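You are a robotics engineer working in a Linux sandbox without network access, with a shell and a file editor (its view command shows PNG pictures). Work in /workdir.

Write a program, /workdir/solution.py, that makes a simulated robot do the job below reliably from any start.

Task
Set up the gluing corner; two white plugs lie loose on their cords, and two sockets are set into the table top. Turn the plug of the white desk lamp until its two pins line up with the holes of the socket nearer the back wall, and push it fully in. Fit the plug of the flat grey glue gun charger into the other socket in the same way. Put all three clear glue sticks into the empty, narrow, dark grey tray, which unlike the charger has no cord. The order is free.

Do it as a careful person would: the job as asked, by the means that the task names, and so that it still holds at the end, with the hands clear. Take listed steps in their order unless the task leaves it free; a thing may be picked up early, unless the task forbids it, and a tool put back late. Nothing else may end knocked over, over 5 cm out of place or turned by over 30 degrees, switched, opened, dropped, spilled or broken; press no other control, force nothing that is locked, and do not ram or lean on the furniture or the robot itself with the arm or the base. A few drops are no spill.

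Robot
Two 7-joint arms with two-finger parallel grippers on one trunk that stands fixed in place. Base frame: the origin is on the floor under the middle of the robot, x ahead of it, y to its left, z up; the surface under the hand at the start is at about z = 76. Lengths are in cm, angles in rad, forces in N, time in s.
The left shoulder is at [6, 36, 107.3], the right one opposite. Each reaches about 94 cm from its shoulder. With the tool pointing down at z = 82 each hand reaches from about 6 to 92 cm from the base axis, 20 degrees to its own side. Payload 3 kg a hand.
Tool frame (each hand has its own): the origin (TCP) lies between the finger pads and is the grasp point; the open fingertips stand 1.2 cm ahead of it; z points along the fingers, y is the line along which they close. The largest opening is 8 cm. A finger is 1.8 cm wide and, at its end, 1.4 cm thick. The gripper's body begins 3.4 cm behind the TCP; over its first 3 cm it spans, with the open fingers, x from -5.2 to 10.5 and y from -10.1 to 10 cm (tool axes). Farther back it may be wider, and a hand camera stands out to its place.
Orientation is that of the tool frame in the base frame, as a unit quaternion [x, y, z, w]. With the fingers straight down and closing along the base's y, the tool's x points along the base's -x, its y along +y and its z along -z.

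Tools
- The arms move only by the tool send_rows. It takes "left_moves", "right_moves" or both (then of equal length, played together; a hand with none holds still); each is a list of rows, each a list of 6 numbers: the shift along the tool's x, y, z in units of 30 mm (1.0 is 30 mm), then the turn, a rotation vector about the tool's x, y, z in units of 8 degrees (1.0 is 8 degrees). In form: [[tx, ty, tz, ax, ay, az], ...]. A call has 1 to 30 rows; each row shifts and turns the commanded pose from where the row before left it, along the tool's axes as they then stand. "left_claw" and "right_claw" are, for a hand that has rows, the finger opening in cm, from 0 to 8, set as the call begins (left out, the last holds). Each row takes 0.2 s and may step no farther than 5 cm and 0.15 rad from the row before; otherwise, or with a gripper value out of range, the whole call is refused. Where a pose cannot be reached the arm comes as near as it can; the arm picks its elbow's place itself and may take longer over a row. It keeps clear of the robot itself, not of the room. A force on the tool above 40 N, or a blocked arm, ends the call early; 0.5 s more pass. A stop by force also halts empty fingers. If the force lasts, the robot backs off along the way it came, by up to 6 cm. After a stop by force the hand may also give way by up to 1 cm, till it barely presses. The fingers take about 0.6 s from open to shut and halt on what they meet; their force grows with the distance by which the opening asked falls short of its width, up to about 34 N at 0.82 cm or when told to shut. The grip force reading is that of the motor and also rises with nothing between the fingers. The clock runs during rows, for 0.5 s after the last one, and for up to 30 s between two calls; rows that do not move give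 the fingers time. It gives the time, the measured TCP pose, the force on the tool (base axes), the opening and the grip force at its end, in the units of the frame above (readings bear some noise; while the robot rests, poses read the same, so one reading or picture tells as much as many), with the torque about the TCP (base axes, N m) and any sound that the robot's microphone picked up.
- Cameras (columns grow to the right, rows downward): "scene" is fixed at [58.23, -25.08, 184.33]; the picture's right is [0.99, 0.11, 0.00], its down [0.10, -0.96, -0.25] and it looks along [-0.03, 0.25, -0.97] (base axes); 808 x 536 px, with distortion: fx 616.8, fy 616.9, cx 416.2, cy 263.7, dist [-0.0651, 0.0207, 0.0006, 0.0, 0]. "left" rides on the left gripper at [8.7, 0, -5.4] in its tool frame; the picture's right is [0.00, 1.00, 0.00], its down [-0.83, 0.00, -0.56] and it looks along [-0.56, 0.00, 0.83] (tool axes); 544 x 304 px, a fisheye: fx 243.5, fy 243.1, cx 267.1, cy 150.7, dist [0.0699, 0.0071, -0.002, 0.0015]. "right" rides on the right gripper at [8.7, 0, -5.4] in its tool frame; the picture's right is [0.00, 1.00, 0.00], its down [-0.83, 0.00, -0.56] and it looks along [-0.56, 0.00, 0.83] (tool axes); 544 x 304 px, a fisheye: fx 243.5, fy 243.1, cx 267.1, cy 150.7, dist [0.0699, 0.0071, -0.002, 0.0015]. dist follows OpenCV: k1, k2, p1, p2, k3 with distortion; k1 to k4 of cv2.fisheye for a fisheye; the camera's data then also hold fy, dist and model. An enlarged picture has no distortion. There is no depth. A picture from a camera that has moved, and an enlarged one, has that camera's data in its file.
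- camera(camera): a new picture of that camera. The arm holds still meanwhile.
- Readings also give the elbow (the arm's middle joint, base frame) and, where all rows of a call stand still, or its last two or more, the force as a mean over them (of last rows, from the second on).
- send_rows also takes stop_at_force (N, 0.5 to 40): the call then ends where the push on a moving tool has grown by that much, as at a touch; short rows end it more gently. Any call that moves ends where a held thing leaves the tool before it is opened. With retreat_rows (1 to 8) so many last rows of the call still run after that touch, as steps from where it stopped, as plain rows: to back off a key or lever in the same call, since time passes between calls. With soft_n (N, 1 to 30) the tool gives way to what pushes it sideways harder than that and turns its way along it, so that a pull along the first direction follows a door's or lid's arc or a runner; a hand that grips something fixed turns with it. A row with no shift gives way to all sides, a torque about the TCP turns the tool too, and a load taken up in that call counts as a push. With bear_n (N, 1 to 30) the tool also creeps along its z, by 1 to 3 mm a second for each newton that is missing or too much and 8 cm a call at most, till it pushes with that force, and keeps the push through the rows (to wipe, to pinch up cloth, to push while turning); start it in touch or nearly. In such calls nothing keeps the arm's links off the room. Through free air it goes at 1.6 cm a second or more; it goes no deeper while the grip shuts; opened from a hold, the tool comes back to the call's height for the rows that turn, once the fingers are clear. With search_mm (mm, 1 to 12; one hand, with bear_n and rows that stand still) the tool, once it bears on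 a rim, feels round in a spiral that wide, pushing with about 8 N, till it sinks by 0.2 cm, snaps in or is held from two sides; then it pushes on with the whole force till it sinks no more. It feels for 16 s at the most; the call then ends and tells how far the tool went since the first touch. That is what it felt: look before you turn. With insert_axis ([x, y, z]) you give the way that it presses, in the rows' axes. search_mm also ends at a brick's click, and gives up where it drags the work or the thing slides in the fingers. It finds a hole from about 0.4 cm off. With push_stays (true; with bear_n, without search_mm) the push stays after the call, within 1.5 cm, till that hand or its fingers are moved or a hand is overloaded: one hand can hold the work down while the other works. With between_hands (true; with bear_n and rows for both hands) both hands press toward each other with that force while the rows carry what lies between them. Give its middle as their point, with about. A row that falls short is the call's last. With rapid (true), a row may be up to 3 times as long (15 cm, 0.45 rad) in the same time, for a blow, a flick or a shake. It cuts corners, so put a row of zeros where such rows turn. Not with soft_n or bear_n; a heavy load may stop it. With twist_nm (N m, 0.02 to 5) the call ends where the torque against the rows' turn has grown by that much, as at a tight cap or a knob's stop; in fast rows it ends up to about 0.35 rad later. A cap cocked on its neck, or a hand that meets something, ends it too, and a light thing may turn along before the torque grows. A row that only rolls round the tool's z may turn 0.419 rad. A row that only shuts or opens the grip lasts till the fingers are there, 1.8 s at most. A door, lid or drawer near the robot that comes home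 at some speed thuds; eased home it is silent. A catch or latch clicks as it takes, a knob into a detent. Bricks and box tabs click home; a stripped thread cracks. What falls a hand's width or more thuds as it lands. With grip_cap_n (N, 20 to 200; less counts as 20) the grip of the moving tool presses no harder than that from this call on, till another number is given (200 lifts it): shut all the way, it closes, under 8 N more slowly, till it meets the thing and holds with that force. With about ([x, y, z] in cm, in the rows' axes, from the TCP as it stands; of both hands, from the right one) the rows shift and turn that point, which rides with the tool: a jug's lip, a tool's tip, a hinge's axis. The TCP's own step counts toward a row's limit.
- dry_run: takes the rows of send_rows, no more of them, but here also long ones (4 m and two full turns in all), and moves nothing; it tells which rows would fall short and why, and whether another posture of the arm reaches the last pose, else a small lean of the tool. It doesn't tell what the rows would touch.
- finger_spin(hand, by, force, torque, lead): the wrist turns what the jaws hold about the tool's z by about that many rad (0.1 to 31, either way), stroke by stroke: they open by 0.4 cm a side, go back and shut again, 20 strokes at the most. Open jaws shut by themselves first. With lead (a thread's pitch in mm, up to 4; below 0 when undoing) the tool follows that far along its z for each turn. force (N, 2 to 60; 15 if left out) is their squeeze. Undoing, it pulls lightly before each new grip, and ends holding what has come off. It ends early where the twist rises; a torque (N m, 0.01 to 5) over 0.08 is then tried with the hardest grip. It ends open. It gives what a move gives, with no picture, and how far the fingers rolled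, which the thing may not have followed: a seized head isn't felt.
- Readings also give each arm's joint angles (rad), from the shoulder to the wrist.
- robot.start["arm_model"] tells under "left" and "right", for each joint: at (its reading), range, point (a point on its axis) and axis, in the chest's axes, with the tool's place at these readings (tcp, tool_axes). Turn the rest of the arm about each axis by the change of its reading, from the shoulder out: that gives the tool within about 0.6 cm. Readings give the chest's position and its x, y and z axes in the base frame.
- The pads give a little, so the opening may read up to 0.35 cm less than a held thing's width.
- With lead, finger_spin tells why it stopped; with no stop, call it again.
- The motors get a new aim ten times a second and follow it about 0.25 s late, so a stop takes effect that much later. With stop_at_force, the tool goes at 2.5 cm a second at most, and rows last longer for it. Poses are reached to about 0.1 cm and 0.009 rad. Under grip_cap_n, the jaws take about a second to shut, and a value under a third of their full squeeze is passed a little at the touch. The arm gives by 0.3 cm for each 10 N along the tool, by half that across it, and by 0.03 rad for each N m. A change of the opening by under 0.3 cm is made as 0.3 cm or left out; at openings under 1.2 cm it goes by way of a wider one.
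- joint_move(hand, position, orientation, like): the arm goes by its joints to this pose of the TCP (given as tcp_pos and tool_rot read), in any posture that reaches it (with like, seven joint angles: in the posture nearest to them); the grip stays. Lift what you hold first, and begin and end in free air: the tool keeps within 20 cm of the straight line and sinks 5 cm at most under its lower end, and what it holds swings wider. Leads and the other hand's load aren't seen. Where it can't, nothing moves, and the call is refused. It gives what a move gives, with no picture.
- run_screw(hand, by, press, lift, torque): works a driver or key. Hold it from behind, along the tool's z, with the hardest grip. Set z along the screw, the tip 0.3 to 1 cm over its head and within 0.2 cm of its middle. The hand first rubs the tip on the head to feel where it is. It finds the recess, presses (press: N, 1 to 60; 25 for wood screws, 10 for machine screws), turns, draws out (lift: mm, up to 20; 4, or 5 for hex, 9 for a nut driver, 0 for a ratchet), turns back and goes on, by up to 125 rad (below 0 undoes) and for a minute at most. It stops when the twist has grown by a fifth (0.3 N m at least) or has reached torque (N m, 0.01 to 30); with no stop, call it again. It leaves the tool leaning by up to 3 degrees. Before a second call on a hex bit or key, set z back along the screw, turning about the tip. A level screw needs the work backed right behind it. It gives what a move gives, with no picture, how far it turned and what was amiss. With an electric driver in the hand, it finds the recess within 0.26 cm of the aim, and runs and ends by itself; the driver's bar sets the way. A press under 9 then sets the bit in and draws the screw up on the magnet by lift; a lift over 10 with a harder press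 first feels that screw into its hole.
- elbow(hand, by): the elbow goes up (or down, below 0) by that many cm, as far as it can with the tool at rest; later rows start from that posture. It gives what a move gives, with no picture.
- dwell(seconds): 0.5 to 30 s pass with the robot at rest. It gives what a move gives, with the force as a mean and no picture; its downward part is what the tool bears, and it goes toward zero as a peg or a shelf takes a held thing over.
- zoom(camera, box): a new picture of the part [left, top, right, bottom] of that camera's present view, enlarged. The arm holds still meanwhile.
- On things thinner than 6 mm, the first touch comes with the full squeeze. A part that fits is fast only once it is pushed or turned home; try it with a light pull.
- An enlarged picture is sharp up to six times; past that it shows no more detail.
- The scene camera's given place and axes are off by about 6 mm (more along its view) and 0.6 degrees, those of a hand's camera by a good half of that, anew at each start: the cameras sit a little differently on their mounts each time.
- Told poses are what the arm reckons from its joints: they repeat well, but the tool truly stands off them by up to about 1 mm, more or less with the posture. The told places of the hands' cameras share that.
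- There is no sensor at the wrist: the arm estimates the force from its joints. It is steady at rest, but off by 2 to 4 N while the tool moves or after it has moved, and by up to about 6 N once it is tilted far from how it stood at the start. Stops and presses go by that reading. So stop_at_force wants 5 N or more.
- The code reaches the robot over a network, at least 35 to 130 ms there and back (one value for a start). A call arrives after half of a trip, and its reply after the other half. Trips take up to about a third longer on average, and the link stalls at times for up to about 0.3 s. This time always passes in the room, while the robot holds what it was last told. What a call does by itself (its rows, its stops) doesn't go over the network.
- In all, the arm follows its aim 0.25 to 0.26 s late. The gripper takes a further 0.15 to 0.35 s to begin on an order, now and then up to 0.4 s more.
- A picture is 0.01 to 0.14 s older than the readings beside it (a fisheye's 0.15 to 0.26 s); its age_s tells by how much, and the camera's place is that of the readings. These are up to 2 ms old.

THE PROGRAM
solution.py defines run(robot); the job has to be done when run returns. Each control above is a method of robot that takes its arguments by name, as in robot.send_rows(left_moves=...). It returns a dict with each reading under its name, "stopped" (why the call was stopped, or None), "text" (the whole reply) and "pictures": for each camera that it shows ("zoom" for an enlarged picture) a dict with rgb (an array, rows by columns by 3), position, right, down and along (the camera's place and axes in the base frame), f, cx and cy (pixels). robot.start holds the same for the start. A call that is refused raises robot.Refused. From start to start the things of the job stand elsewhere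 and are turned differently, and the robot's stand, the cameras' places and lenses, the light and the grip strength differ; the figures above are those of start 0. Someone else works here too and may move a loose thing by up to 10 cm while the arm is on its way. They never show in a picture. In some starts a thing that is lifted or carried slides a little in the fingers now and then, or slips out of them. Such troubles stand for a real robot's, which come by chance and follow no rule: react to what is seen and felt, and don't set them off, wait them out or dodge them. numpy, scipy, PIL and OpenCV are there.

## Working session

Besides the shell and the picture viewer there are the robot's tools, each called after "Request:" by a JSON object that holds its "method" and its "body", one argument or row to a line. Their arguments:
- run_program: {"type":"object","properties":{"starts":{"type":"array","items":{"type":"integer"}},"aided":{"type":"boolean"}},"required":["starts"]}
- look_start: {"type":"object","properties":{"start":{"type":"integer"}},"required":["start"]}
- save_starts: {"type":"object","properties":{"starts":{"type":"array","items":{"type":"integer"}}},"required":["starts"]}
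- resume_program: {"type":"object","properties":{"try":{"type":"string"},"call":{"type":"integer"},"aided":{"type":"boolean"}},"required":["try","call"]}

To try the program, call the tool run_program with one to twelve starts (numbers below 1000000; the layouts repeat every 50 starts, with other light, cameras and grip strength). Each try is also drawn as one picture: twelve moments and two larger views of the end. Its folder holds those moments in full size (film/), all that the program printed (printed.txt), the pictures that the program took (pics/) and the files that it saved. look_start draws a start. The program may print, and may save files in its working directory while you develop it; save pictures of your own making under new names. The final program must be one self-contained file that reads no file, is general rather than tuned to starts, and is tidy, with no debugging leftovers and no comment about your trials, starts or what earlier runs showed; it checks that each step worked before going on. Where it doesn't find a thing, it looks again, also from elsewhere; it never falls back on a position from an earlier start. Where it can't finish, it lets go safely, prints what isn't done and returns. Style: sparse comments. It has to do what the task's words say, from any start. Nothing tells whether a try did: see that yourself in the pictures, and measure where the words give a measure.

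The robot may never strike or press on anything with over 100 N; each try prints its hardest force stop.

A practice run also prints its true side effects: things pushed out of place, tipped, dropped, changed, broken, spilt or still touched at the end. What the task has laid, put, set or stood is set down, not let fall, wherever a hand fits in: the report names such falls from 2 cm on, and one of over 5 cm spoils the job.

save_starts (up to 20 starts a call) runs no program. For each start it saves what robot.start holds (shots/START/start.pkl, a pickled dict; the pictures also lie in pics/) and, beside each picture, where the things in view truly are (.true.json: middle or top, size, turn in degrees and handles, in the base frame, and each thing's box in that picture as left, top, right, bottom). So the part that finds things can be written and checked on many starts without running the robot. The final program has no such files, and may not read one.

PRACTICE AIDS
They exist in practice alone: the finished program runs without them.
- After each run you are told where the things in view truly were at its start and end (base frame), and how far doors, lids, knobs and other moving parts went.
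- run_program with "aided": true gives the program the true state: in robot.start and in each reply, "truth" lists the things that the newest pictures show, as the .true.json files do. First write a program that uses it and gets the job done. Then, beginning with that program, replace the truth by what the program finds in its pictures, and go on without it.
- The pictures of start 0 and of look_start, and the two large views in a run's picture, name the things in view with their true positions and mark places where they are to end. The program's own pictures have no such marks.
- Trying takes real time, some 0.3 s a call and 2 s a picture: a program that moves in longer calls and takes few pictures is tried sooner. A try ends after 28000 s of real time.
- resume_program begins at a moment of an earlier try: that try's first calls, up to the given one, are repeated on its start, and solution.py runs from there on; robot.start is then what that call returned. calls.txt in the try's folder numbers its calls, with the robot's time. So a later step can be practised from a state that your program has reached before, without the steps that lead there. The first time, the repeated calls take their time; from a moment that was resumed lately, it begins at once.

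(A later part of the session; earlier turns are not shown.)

View /workdir/dev/a.png

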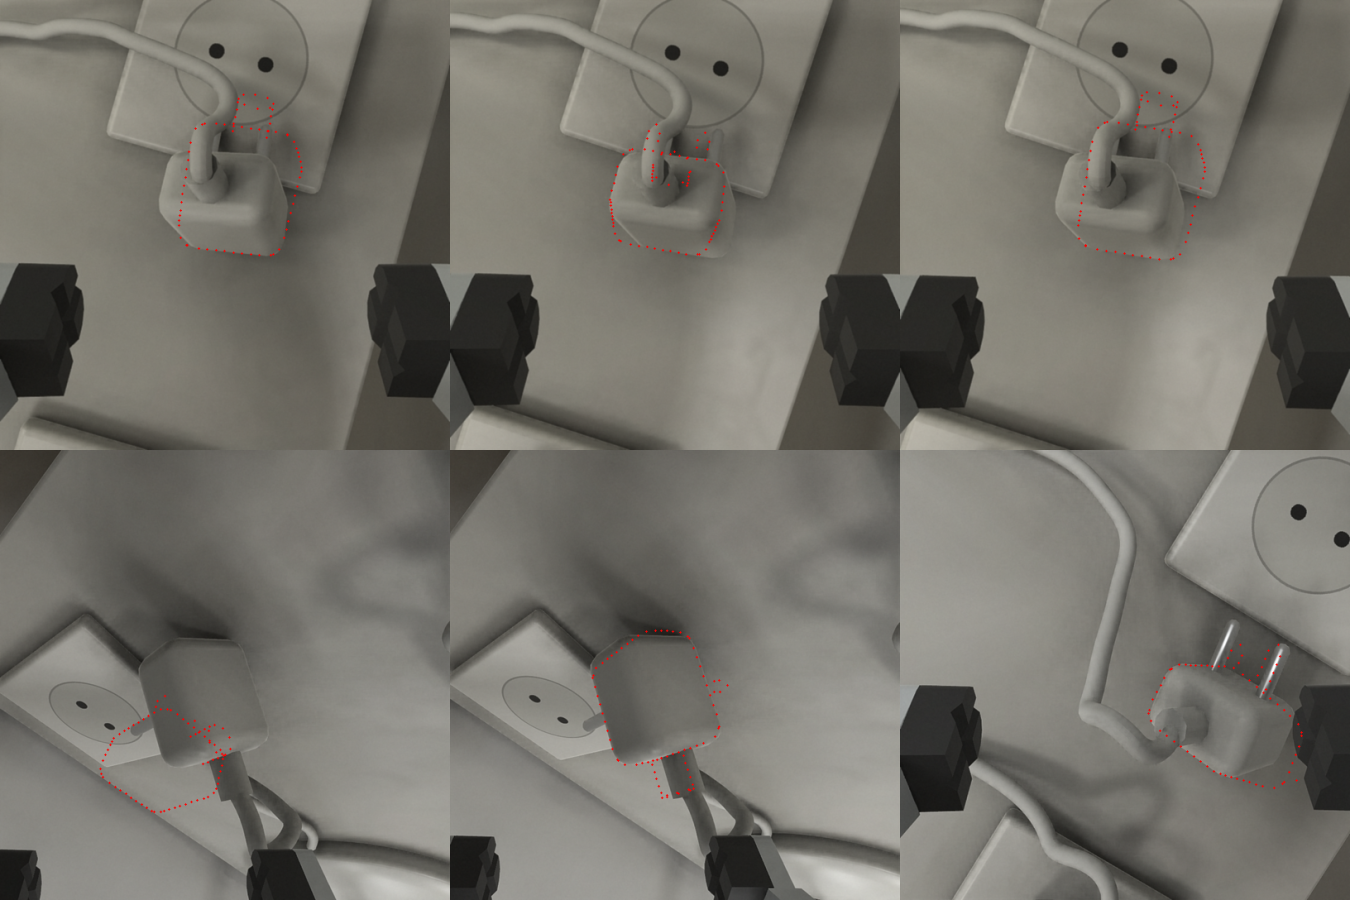

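```bash
cd /workdir; wc -l src/*.py; cat src/e_find.py
```

```text
    89 src/a_geom.py
    97 src/b_kin.py
   117 src/c_cam.py
   171 src/d_fit.py
   437 src/e_find.py
   144 src/f_cord.py
   214 src/g_robot.py
   317 src/h_plan.py
   385 src/i_scene.py
   782 src/j_job.py
  2753 total
# ---------------------------------------------------------------- finding things

SOCKET_SPACING = 19.5
PLATE_HALF = np.array([4.2, 4.2])
PLATE_Z = TABLE_Z + 0.9
HOLES = np.array([[0, -0.95, 0], [0, 0.95, 0]])
TRAY_HALF = np.array([6.5, 3.0, 0.9])
CHARGER_HALF = np.array([5.9, 3.3, 1.05])
CHARGER_RIMS = [((5.9, 3.3), -1.0), ((5.9, 3.3), 0.1), ((4.9, 2.85), 1.05), ((4.55, 2.5), 1.05)]
STICK_HALF, STICK_RADIUS = 5.0, 0.35
# Edges of a finger's black pad, y counted from its gripping face.
PAD_EDGES = np.array([[[0.88, 0.1, 0.93], [0.88, 0.93, 0.93]], [[0.88, 0.93, 0.73], [0.88, 0.93, -0.58]],
                      [[-0.88, 0.1, -0.58], [-0.88, 0.8, -0.58]], [[0.88, 0.8, -0.58], [-0.88, 0.8, -0.58]]])
# The hand's body hides from its camera what lies behind this edge.
PALM_EDGE = np.array([1.6, 0, -3.4])


class Pose:
    def __init__(self, centre, frame, score=0.0):
        self.centre, self.frame, self.score = np.array(centre, float), frame, score

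    def world(self, local):
        return self.centre + np.asarray(local, float) @ self.frame.T

    def carrying(self, other):
        return Pose(self.world(other.centre), self.frame @ other.frame, other.score)

    def inverse(self):
        return Pose(self.local(np.zeros(3)), self.frame.T, self.score)

    def raised(self, height):
        return Pose(self.centre + height * UP, self.frame, self.score)

    def local(self, points):
        return (np.asarray(points, float) - self.centre) @ self.frame

    @property
    def yaw(self):
        return bearing(self.frame[:, 1]) - np.pi / 2
Pose.tilt = property(lambda self: np.arccos(np.clip(self.frame[2, 2], -1, 1)))  # dbg


def rectangle(half, spacing, trim=0.0):
    """Points round a level rectangle, with their outward normals."""
    points, normals = [], []
    for axis, sign in itertools.product((0, 1), (-1, 1)):
        length = half[1 - axis] - trim
        for t in np.linspace(-length, length, int(2 * length / spacing) + 2):
            normals.append(sign * np.eye(3)[axis])
            points.append(normals[-1] * half[axis] + t * np.eye(3)[1 - axis])
    return np.array(points), np.array(normals)


def outline_maps(top, outline, angles, blur, floor, image=None):
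    """For each angle, how clearly a light (above 0) or dark shape lies round each pixel."""
    gy, gx = np.gradient(top.blurred(blur, image))
    level = np.hypot(gx, gy) + floor * top.step / blur
    points, normals = outline
    reach = int(norm(points).max() / top.step) + 2
    maps = []
    for angle in angles:
        turn = yawed(angle - top.angle)
        at = np.rint(points @ turn.T / top.step).astype(int) + reach
        total = 0
        for slope, share in zip((gx, gy), (normals @ turn.T).T):
            kernel = np.zeros((2 * reach + 1,) * 2, np.float32)
            np.add.at(kernel, (at[:, 1], at[:, 0]), -share / len(points))
            total = total + cv2.filter2D(slope / level, -1, kernel, borderType=cv2.BORDER_CONSTANT)
        maps.append(total)
    return np.array(maps)


def filled_maps(top, half, angles, image):
    """For each angle, the mean of an image over an oblong round each pixel."""
    reach = int(norm(half[:2]) / top.step) + 1
    y, x = np.mgrid[-reach:reach + 1, -reach:reach + 1] * top.step
    kernels = [(np.abs(np.dstack([x, y]) @ yawed(angle - top.angle)[:2, :2]) < half[:2]).all(2) for angle in angles]
    return np.array([cv2.filter2D(image.astype(np.float32), -1, kernel / kernel.sum()) for kernel in kernels])


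def peaks(top, maps, angles, apart, count):
    """The best places of a stack of score maps, as level poses."""
    best, found = maps.max(0) * top.seen, []
    for _ in range(count):
        row, column = np.unravel_index(best.argmax(), best.shape)
        if best[row, column] <= 0:
            break
        angle = angles[maps[:, row, column].argmax()]
        found.append(Pose(top.world([column, row]), yawed(angle), best[row, column]))
        cv2.circle(best, (int(column), int(row)), int(apart / top.step), 0, -1)
    return found


def table_candidates(views):
    """Likely places of the pair of sockets, as poses at the far one with x toward the wall."""
    top = TopView(views, [0, 0, PLATE_Z], 0.0, (25, 115), (-105, 75), 0.3)
    angles = np.radians(np.arange(-80, 81, 2.5))
    maps = np.maximum(outline_maps(top, rectangle(PLATE_HALF, top.step, 0.4), angles, 0.3, 0.01), 0)
    maps += np.clip(top.blurred(2.0) - top.blurred(0.7), 0, 0.05) * 3 * (maps > 0.15)
    for k, angle in enumerate(angles):
        shift = heading(angle)[1::-1] * SOCKET_SPACING / top.step
        near = ndimage.shift(maps[k], np.rint(shift), order=0)
        maps[k] = np.sqrt(maps[k] * near)
    return peaks(top, maps, angles, 5.0, 4)


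def fit_socket(view, guess, reach):
    """Refines a socket's place by its plate, its ring and its holes."""
    edge_map = EdgeMap(view, guess.centre, 6.5 + reach)
    points, normals = rectangle(PLATE_HALF - 0.05, 0.8, 0.8)
    points[:, 2] = -0.1
    round_ = heading(np.linspace(0, 2 * np.pi, 16, endpoint=False))
    points = np.concatenate([points, 2.5 * round_, *(hole + 0.28 * round_ for hole in HOLES)])
    tangents = np.cross(UP, np.concatenate([normals, round_, round_, round_]))
    dark = cv2.GaussianBlur(edge_map.grey, (0, 0), 0.7 / edge_map.step)
    dark -= cv2.GaussianBlur(edge_map.grey, (0, 0), 0.15 / edge_map.step)

    def score(x, slack):
        turn, centre = inv(guess.frame @ yawed(x[:, 2])), guess.centre + x[:, None] * [1, 1, 0]
        holes = sample(dark, edge_map.project(centre + HOLES @ turn))
        outline = edge_map.support(centre + points @ turn, tangents @ turn, slack)
        return outline.mean(1) + 0.3 * np.tanh(holes).mean(1)

    line = np.arange(-reach, reach + 0.01, 0.2)
    x = np.array(list(itertools.product(line, line, (-0.04, 0, 0.04))))
    x = x[np.argsort(-score(x, 0.2))[:3]]
    x, _ = climb(lambda x: score(x, 0.1), x, [0.08, 0.08, 0.02])
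    x, value = climb(lambda x: score(x, 0), x[:1], [0.03, 0.03, 0.01])
    return Pose(guess.centre + x[0] * [1, 1, 0], guess.frame @ yawed(x[0, 2]), value[0])


def table_view(views, table, z, step, along=(-74, 9), across=(-14, 64)):
    return TopView(views, [*table.centre[:2], z], table.yaw, along, across, step)


def box_candidates(top, free):
    """Dark, bluish oblongs like the tray and the charger, each with how dark it is inside."""
    angles = np.radians(np.arange(0, 180, 3.0))
    half = (TRAY_HALF + CHARGER_HALF) / 2
    grey, blue = (image - np.median(image[free & top.seen]) for image in (top.grey, top.blurred(0.2, top.blue)))
    tinted = np.clip(blue / 0.05, 0, 1) * np.clip((0.4 - blue) / 0.1, 0, 1)
    dull = 3 * np.clip(blue, -0.05, 0.15) - grey
    maps = np.maximum(*(outline_maps(top, rectangle(size, top.step, 0.4), angles, 0.4, 0.06, dull)
                        for size in (half, CHARGER_HALF + 0.2)))
    maps *= filled_maps(top, half - 0.8, angles, tinted) * free
    inside, outside = (rectangle(half + grow, 0.5)[0] for grow in (-1.2, 2.5))
    found = [box for box in peaks(top, maps, angles, 3.0, 5) if box.score > 0.3]
    for box in found:
        box.dark = (np.percentile(sample(grey, top.pixels(box.world(outside))), 65)
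                    - np.percentile(sample(grey, top.pixels(box.world(inside))), 30))
    return found


def spot(view, points, size):
    """How much darker than its surroundings the darkest of these places is."""
    blur = size / view.pixel(points.reshape(-1, 3)[0])
    px = view.project(points)
    return (sample(view.log_grey(3 * blur), px) - sample(view.log_grey(blur), px)).max(-1)


def lamp_candidates(top):
    """The lamp's round foot, x toward its key."""
    round_ = heading(np.linspace(0, 2 * np.pi, 200, endpoint=False))
    maps = outline_maps(top, (7.6 * round_, round_), [0], 0.35, 0.015)
    dark = top.blurred(1.5) - top.blurred(0.5)
    lamps = peaks(top, maps, [0.0], 4.0, 1)
    for lamp in lamps:
        key = np.max([sample(dark, top.pixels(lamp.world(r * round_))) for r in (4.5, 5, 5.5)], 0).argmax()
        lamp.centre, lamp.frame = lamp.centre - 2 * UP, yawed(bearing(round_[key]))
    return lamps


def fit_level(score, guess, reach):
    """Refines a level pose by a score of (centres, frames, slack)."""
    def value(slack):
        return lambda x: score(guess.centre + x[:, None, :3], inv(guess.frame @ yawed(x[:, 3])), slack)

    along, across = (np.arange(-far, far + 0.01, 0.25) for far in reach)
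    x = np.array(list(itertools.product(along, across, [0], (-0.06, -0.03, 0, 0.03, 0.06))))
    x = x[np.argsort(-value(0.25)(x))[:6]]
    x, _ = climb(value(0.12), x, [0.12, 0.12, 0, 0.015])
    x, values = climb(value(0), x[:3], [0.05, 0.05, 0, 0.008])
    return Pose(guess.centre + x[0, :3], guess.frame @ yawed(x[0, 3]), values[0])


def fit_tray(view, guess, reach):
    """Refines the tray's pose; the score is the share of its outline that parts dark from light."""
    points, normals = rectangle(TRAY_HALF, 0.4, 0.6)
    walls_in_sight = dot(guess.local(view.position) - points, normals) > 0
    points[:, 2] = np.where(walls_in_sight, -1, 1) * TRAY_HALF[2]
    grey = view.log_grey(0.06 / view.pixel(guess.centre))

    def score(centres, turns, slack):
        outer, inner = (centres + (points + at * normals) @ turns for at in (0.2 + slack, -0.2 - slack))
        contrast = sample(grey, view.project(outer)) - sample(grey, view.project(inner))
        return np.where(view.shows(outer), np.clip(contrast / 0.4, 0, 1), 0.35).mean(1)

    return fit_level(score, guess, reach)


def fit_charger(view, guess):
    """The charger's pose, x toward its cord: the end without the dot. Its two brass contacts score."""
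    edge_map = EdgeMap(view, guess.centre, 9.0)
    parts = [rectangle(half, 0.7, 0.6) for half, _ in CHARGER_RIMS]
    points = np.concatenate([part[0] + z * UP for part, (_, z) in zip(parts, CHARGER_RIMS)])
    tangents = np.cross(UP, np.concatenate([part[1] for part in parts]))
    charger = fit_level(lambda centres, turns, slack:
                        edge_map.support(centres + points @ turns, tangents @ turns, slack).mean(1), guess, (1, 1))
    top = TopView([view], charger.centre, charger.yaw, (-4, 4), (-2, 2), 0.05)
    brass = top.blurred(0.4, top.blue) - top.blurred(0.08, top.blue)
    contacts = np.minimum(brass[20:60, 36:76], 0.06) + np.minimum(brass[20:60, 84:124], 0.06)
    evidence = max(contacts.max() - 3 * np.percentile(np.abs(brass), 85), 0) / 0.12
    near = np.array(list(itertools.product(np.arange(5.1, 5.9, 0.1), np.arange(-0.4, 0.5, 0.1), [0.1])))
    front, back = (spot(view, charger.world(near * [side, 1, 1]), 0.1) for side in (1, -1))
    return Pose(charger.centre, charger.frame @ yawed(np.pi * (front > back)), charger.score + 0.6 * evidence)


# The ways a plug can lie, as its pitch and its roll about the cord.
PLUG_LIES = ([(pitch, 0) for pitch in (-1.15, -0.75, -0.4, 0, 0.45, 0.85)]
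             + [(0, roll) for roll in (-1.57, -1.05, -0.55, 0.55, 1.05, 1.57, np.pi)])


def plug_candidates(top, free):
    """Smooth, light oblongs like an upright plug, and rings of sharp edges like the rim of a fallen one."""
    grey, blue = (top.blurred(0.6, image) - np.median(image[free]) for image in (top.grey, top.blue))
    free = free & (grey > -0.4) & (np.abs(blue) < 0.055)
    angles = np.radians(np.arange(0, 180, 10.0))
    oblongs = np.maximum(*(outline_maps(top, rectangle(half, top.step, 0.4), angles, 0.2, 0.004) - rarity
                           for half, rarity in ((PLUG_HALF, 0), (PLUG_HALF[::-1], 0.08))))
    oblongs -= np.minimum(8 * top.blurred(0.6, np.abs(top.blurred(0.1) - top.blurred(0.3))), 0.2)
    slopes = np.dstack(np.gradient(top.blurred(0.1) - top.blurred(0.4)))
    slopes /= norm(slopes)[..., None] + 0.008
    disc = cv2.getStructuringElement(cv2.MORPH_ELLIPSE, (9, 9))
    rings = np.mean([ndimage.shift(cv2.dilate(np.abs(slopes @ way) ** 3, disc), np.rint(-2.1 * way / top.step), order=0)
                     for way in heading(np.arange(16) * np.pi / 8)[:, :2]], 0)
    return peaks(top, oblongs * free, angles, 3.0, 5) + peaks(top, (rings[None] - 0.08) * free, angles, 3.0, 5)


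def fit_plug(view, guess, reach, scene, known=None):
    """Finds the pose of a plug near a point: upright, fallen or standing in a socket.

    A known turn counts where the picture hides the cord's sleeve."""
    edge_map, floor = EdgeMap(view, guess, 4.8 + reach), scene.floor
    for socket in scene.sockets.values():
        edge_map.discount(socket.world(rectangle(PLATE_HALF, 0.2)[0]))

    def pose(x):
        frames = yawed(x[:, 2]) @ rot(x[:, 3:4] * [1, 0, 0]) @ rot(x[:, 4:5] * [0, 1, 0])
        points, height = guess + x[:, :2] @ edge_map.axes[:2], rest_height(frames) + x[:, 5]
        return view.at_height(points, floor(view.at_height(points, TABLE_Z + 0.4 + height)) + height), frames

    def score(shape, slack):
        return lambda x: (shape.match(edge_map, *pose(x), slack) - 0.06 * x[:, 3] ** 2
                          - np.minimum(0.15 * x[:, 4] ** 2, 0.04) - 0.015 * np.log1p((x[:, 5] / 0.25) ** 2)
                          - (0 if known is None else 0.12 * (np.cos(x[:, 2] - known) < 0.7)))

    line = np.arange(-reach, reach + 0.01, 0.4)
    yaws = np.arange(24) * np.pi / 12
    starts = []
    for lie, quarter in itertools.product(PLUG_LIES, np.split(yaws, 4)):
        x = np.array([(a, b, yaw, *lie, 0) for a in line for b in line for yaw in quarter])
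        starts.append(x[score(ROUGH_PLUG, 0.4)(x).argmax()])
    x, _ = climb(score(ROUGH_PLUG, 0.25), starts, [0.2, 0.2, 0.1, 0.2, 0.12, 0.1], 5, 30)
    x, _ = climb(score(ROUGH_PLUG, 0.15), x[:14], [0.1, 0.1, 0.06, 0.1, 0.08, 0.15], 5)
    x = np.concatenate([x[:6], x[:3] * [1, 1, 1, -1, -1, 1] + [0, 0, np.pi, 0, 0, 0]])
    x, _ = climb(score(FINE_PLUG, 0.08), x, [0.06, 0.06, 0.04, 0.08, 0.08, 0.3], 8)
    x, values = climb(score(FINE_PLUG, 0), x[:5], [0.02, 0.02, 0.015, 0.03, 0.03, 0.15], 8)
    centres, frames = pose(x)
    found = Pose(centres[0], frames[0], values[0])
    for socket in scene.sockets.values():
        if norm((view.at_height(found.centre, PLATE_Z + 2) - socket.centre)[:2]) < 1.5:
            return max(found, fit_plugged(view, socket), key=lambda plug: plug.score - 0.05 * (plug is found))
    return found


def fit_plugged(view, socket):
    """The pose of a plug whose pins are in a socket's holes, however deep."""
    edge_map = EdgeMap(view, socket.centre + 2 * UP, 5.5)

    def pose(x):
        return socket.world(SEATED + x[:, :3]), socket.frame @ yawed(x[:, 3])

    def score(slack):
        return lambda x: (FINE_PLUG.match(edge_map, *pose(x), slack, PLATE_Z + 0.1) - 0.3 * norm(x[:, :2]) ** 2
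                          - np.abs(x[:, 2] - np.clip(x[:, 2], -0.1, PIN_LENGTH)) - np.cos(x[:, 3]) ** 2)

    x = [(0, 0, height, turn) for height in (0, 0.5, 1.0, 1.5) for turn in (np.pi / 2, -np.pi / 2)]
    x, _ = climb(score(0.12), x, [0.12, 0.12, 0.15, 0.02])
    x, values = climb(score(0), x[:4], [0.04, 0.04, 0.08, 0.01], 8)
    centres, frames = pose(x)
    return Pose(centres[0], frames[0], values[0])


def fit_held_plug(view, tool, guess, floor=-np.inf, felt=None):
    """A plug's pose in the tool frame; the pads leave it free only in their own plane.

    The outline tells little of its pitch: that comes from the guess, or from where the pins were
    felt along the x of a pose."""
    edge_map = EdgeMap(view, tool.world(guess.centre), 4.6, 0.35)
    pinched = guess.frame[:, np.abs(guess.frame[1]).argmax()]
    flush = rot(np.cross(pinched, [0, np.sign(pinched[1]), 0])) @ guess.frame

    def pose(x):
        return guess.centre * [1, 0, 1] + x[:, :3], rot(x[:, 3:]) @ flush

    def score(shape, slack):
        def value(x):
            centres, frames = pose(x)
            doubt = np.log1p((x / [1.5, 0.2, 1.5, 0.06, 0.7 if felt else 0.12, 0.06]) ** 2).sum(1)
            if felt:
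                doubt += (felt.local(tool.world(centres + frames @ PIN_ENDS))[:, 0] / 0.25) ** 2
            return shape.match(edge_map, tool.world(centres), tool.frame @ frames, slack, floor) - 0.03 * doubt
        return value

    line = np.arange(-1.5, 1.51, 0.15)
    pitches = np.radians(np.arange(-40, 41, 5))
    x = np.array(list(itertools.product(line, [0], line, [0], pitches, [0])))
    values = score(ROUGH_PLUG, 0.15)(x).reshape(-1, len(pitches))
    x = x.reshape(-1, len(pitches), 6)[values.argmax(0), np.arange(len(pitches))]
    x, _ = climb(score(FINE_PLUG, 0.08), x, [0.08, 0.05, 0.08, 0.03, 0.04, 0.03], 9)
    x, values = climb(score(FINE_PLUG, 0), x[:6], [0.03, 0.02, 0.03, 0.005, 0.02, 0.005], 12, 60, 0.8)
    centres, frames = pose(x)
    return Pose(centres[0], frames[0], values[0])


def faint_marks(top, free):
    """Fine detail of the plain surface, and a mask of where the surface is plain."""
    scaled = np.clip((top.grey - np.median(top.grey[free])) * 100 + 170, 0, 255).astype(np.uint8)
    coarse = cv2.medianBlur(scaled, 2 * int(1.0 / top.step) + 1)
    jump = cv2.morphologyEx(coarse, cv2.MORPH_GRADIENT, np.ones((2 * int(0.2 / top.step) + 1,) * 2))
    tint = top.blurred(0.15, top.blue)
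    plain = free & top.seen & (jump < 11) & (np.abs(scaled - coarse.astype(int)) < 28)
    plain &= ndimage.binary_erosion(np.abs(tint - np.percentile(tint[free], 65)) < 0.08, border_value=1,
                                    iterations=int(0.2 / top.step) + 1)
    parts, _ = ndimage.label(plain)
    plain &= (np.bincount(parts.ravel()) * top.step ** 2 > 15)[parts]
    weight = plain.astype(np.float32)
    fine, wide = (top.blurred(cm, top.grey * weight) / (top.blurred(cm, weight) + 1e-6) for cm in (0.08, 0.35))
    return (fine - wide) * weight, weight


def stick_candidates(top, free, angles, count):
    """Faint straight marks that are as long as a glue stick and end there."""
    fine, weight = faint_marks(top, free)
    if not weight.any():
        return []
    noise = np.median(np.abs(fine[weight > 0]))
    height, width = fine.shape
    size = int(np.hypot(height, width))
    cells = lambda cm: int(round(cm / top.step))
    across = lambda image: cv2.blur(image, (1, cells(0.55) * 2 + 1))
    maps = []
    for angle in angles:
        warp = cv2.getRotationMatrix2D((width / 2, height / 2), np.degrees(angle - top.angle), 1)
        warp[:, 2] += (size - np.array([width, height])) / 2
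        piece, valid = (cv2.blur(cv2.warpAffine(image, warp, (size, size)), (cells(1.0) * 2 + 1, 1))
                        for image in (fine, weight))
        inner, known = ([np.roll(image, cells(at), 1) for at in (-4, -2, 0, 2, 4)] for image in (piece, valid))
        mean, share = sum(inner) / np.maximum(sum(known), 3), across(sum(known) / 5)
        power = across(mean * mean)
        misfit = across(sum((part - mean * w) ** 2 for part, w in zip(inner, known))) / 5
        beyond = sum(np.abs(across(np.roll(piece, cells(at), 1) * mean)) for at in (-6.4, 6.4))
        beside = np.minimum(np.roll(power, cells(1.3), 0), np.roll(power, -cells(1.3), 0))
        value = (power - misfit - beyond) / (power + 2 * beside + noise ** 2 + (power / 0.04) ** 2 + 1e-9)
        value *= power / (cv2.dilate(power, np.ones((cells(2), 1))) + 1e-12) * np.minimum(share + 0.1, 1)
        maps.append(cv2.warpAffine(value, warp, (width, height), flags=cv2.WARP_INVERSE_MAP | 1) * free)
    found = []
    for stick in peaks(top, np.array(maps), angles, 1.2, 4 * count):
        if all(segment_gap(stick, other) > 1.0 for other in found):
            found.append(stick)
    return found[:count]


def segment_gap(a, b):
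    """Mean distance of one stick's middle part from another stick's line."""
    local = b.local(a.world(np.outer((-2, 0, 2), [1, 0, 0])))
    return box_distance(local[:, :2], np.array([STICK_HALF, 0])).mean()


def fit_stick(view, guess):
    """Refines a stick's place; the score tells how crisp and how well bounded its mark is."""
    step = 0.05
    top = TopView([view], guess.centre, guess.yaw, (-9, 9.01), (-3, 3.01), step)
    fine, weight = faint_marks(top, top.seen)
    along, across = np.arange(-180, 181) * step, np.arange(-40, 41) * step

    def strip(image, slope):
        px = np.stack(np.broadcast_arrays(along + 9, across[:, None] + 3 + slope * along), -1)
        return sample(image, px / step)

    def profile(patch, valid, span):
        return (patch * valid)[:, span].sum(1) / (valid[:, span].sum(1) + 10)

    middle, core = np.abs(along) < 4, np.abs(across) < 1.0
    slope = max(np.linspace(-0.08, 0.08, 33),
                key=lambda s: norm(np.diff(profile(strip(fine, s), strip(weight, s), middle))[core[1:]]))
    patch, valid = strip(fine, slope), strip(weight, slope)
    shape = profile(patch, valid, middle)
    crisp = shape - ndimage.gaussian_filter1d(shape, 0.1 / step)
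    energy = ndimage.uniform_filter1d(crisp ** 2, int(0.9 / step))
    offset = across[(ndimage.gaussian_filter1d(energy, 4) * core).argmax()]
    near = np.abs(across - offset) < 0.6
    presence = crisp[near] @ patch[near] / (crisp[near] @ shape[near] + 1e-12)
    evidence = np.clip(presence - 0.5, -0.6, 0.6) * valid[near].mean(0) ** 2
    fit = ndimage.uniform_filter1d(evidence, int(2 * STICK_HALF / step) + 1, mode="constant")
    shift = along[(fit - 0.001 * along ** 2 - (np.abs(along) > 2)).argmax()]
    inside = np.abs(along - shift) < STICK_HALF
    ends = np.abs(np.abs(along - shift) - STICK_HALF - 1.5) < 1.2
    known = valid[near].mean(0) ** 2
    bounded = (evidence[inside].sum() / (known[inside].sum() + 1)
               - (evidence + 0.5 * known)[ends].sum() / (known[ends].sum() + 1))
    floor = np.median(np.abs(crisp[np.abs(across - offset) > 0.9])) + 1e-4
    yellow = strip(np.log((top.rgb[..., 1] + 6) / (top.rgb[..., 2] + 6)), slope)
    sides = [(np.abs(across - offset - s) < 0.3)[:, None] & inside & (valid > 0.9) for s in (-1, 1)]
    border = abs(np.median(yellow[sides[0]]) - np.median(yellow[sides[1]])) if min(map(np.sum, sides)) > 500 else 0
    score = min(crisp[near].std() / floor / 7, shape[near].std() / 0.01, bounded / 0.35, 0.02 / (border + 1e-6), 1)
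    return Pose(guess.world([shift, offset + slope * shift, 0]), guess.frame @ yawed(slope), score)


def stick_overhang(looks, tray, way):
    """How far a held stick lies along itself from where it is thought to, by one of its ends before the dark tray."""
    along = np.arange(-4.5, 4.5, 0.05)
    line = np.stack(np.broadcast_arrays(way * (STICK_HALF + along[:, None]), np.linspace(-0.2, 0.2, 5), 0), -1)
    floor = tray.world(np.mgrid[-6:6:25j, -2.5:2.5:11j, :1].T)
    shades = []
    for view, stick in looks:
        grey, points = view.log_grey(1.0), stick.world(line)
        behind = tray.local(view.at_height(points, tray.centre[2]))
        seen = view.shows(points) & (box_distance(behind[..., :2], TRAY_HALF[:2]) < 0.2)
        shade = sample(grey, view.project(points)) - np.median(sample(grey, view.project(floor)))
        shades.append(np.where(seen, shade, np.nan))
    shade = np.median(np.fmin.reduce(shades), 1).clip(0, 0.8)
    shade = np.minimum(shade, np.fmin.accumulate(shade) + 0.1)
    drops = np.nan_to_num(np.convolve(shade, np.repeat([-0.25, 0, 0.25], [4, 5, 4]), "valid"))
    return way * along[drops.argmax() + 8] if drops.max() > 0.12 else None
```

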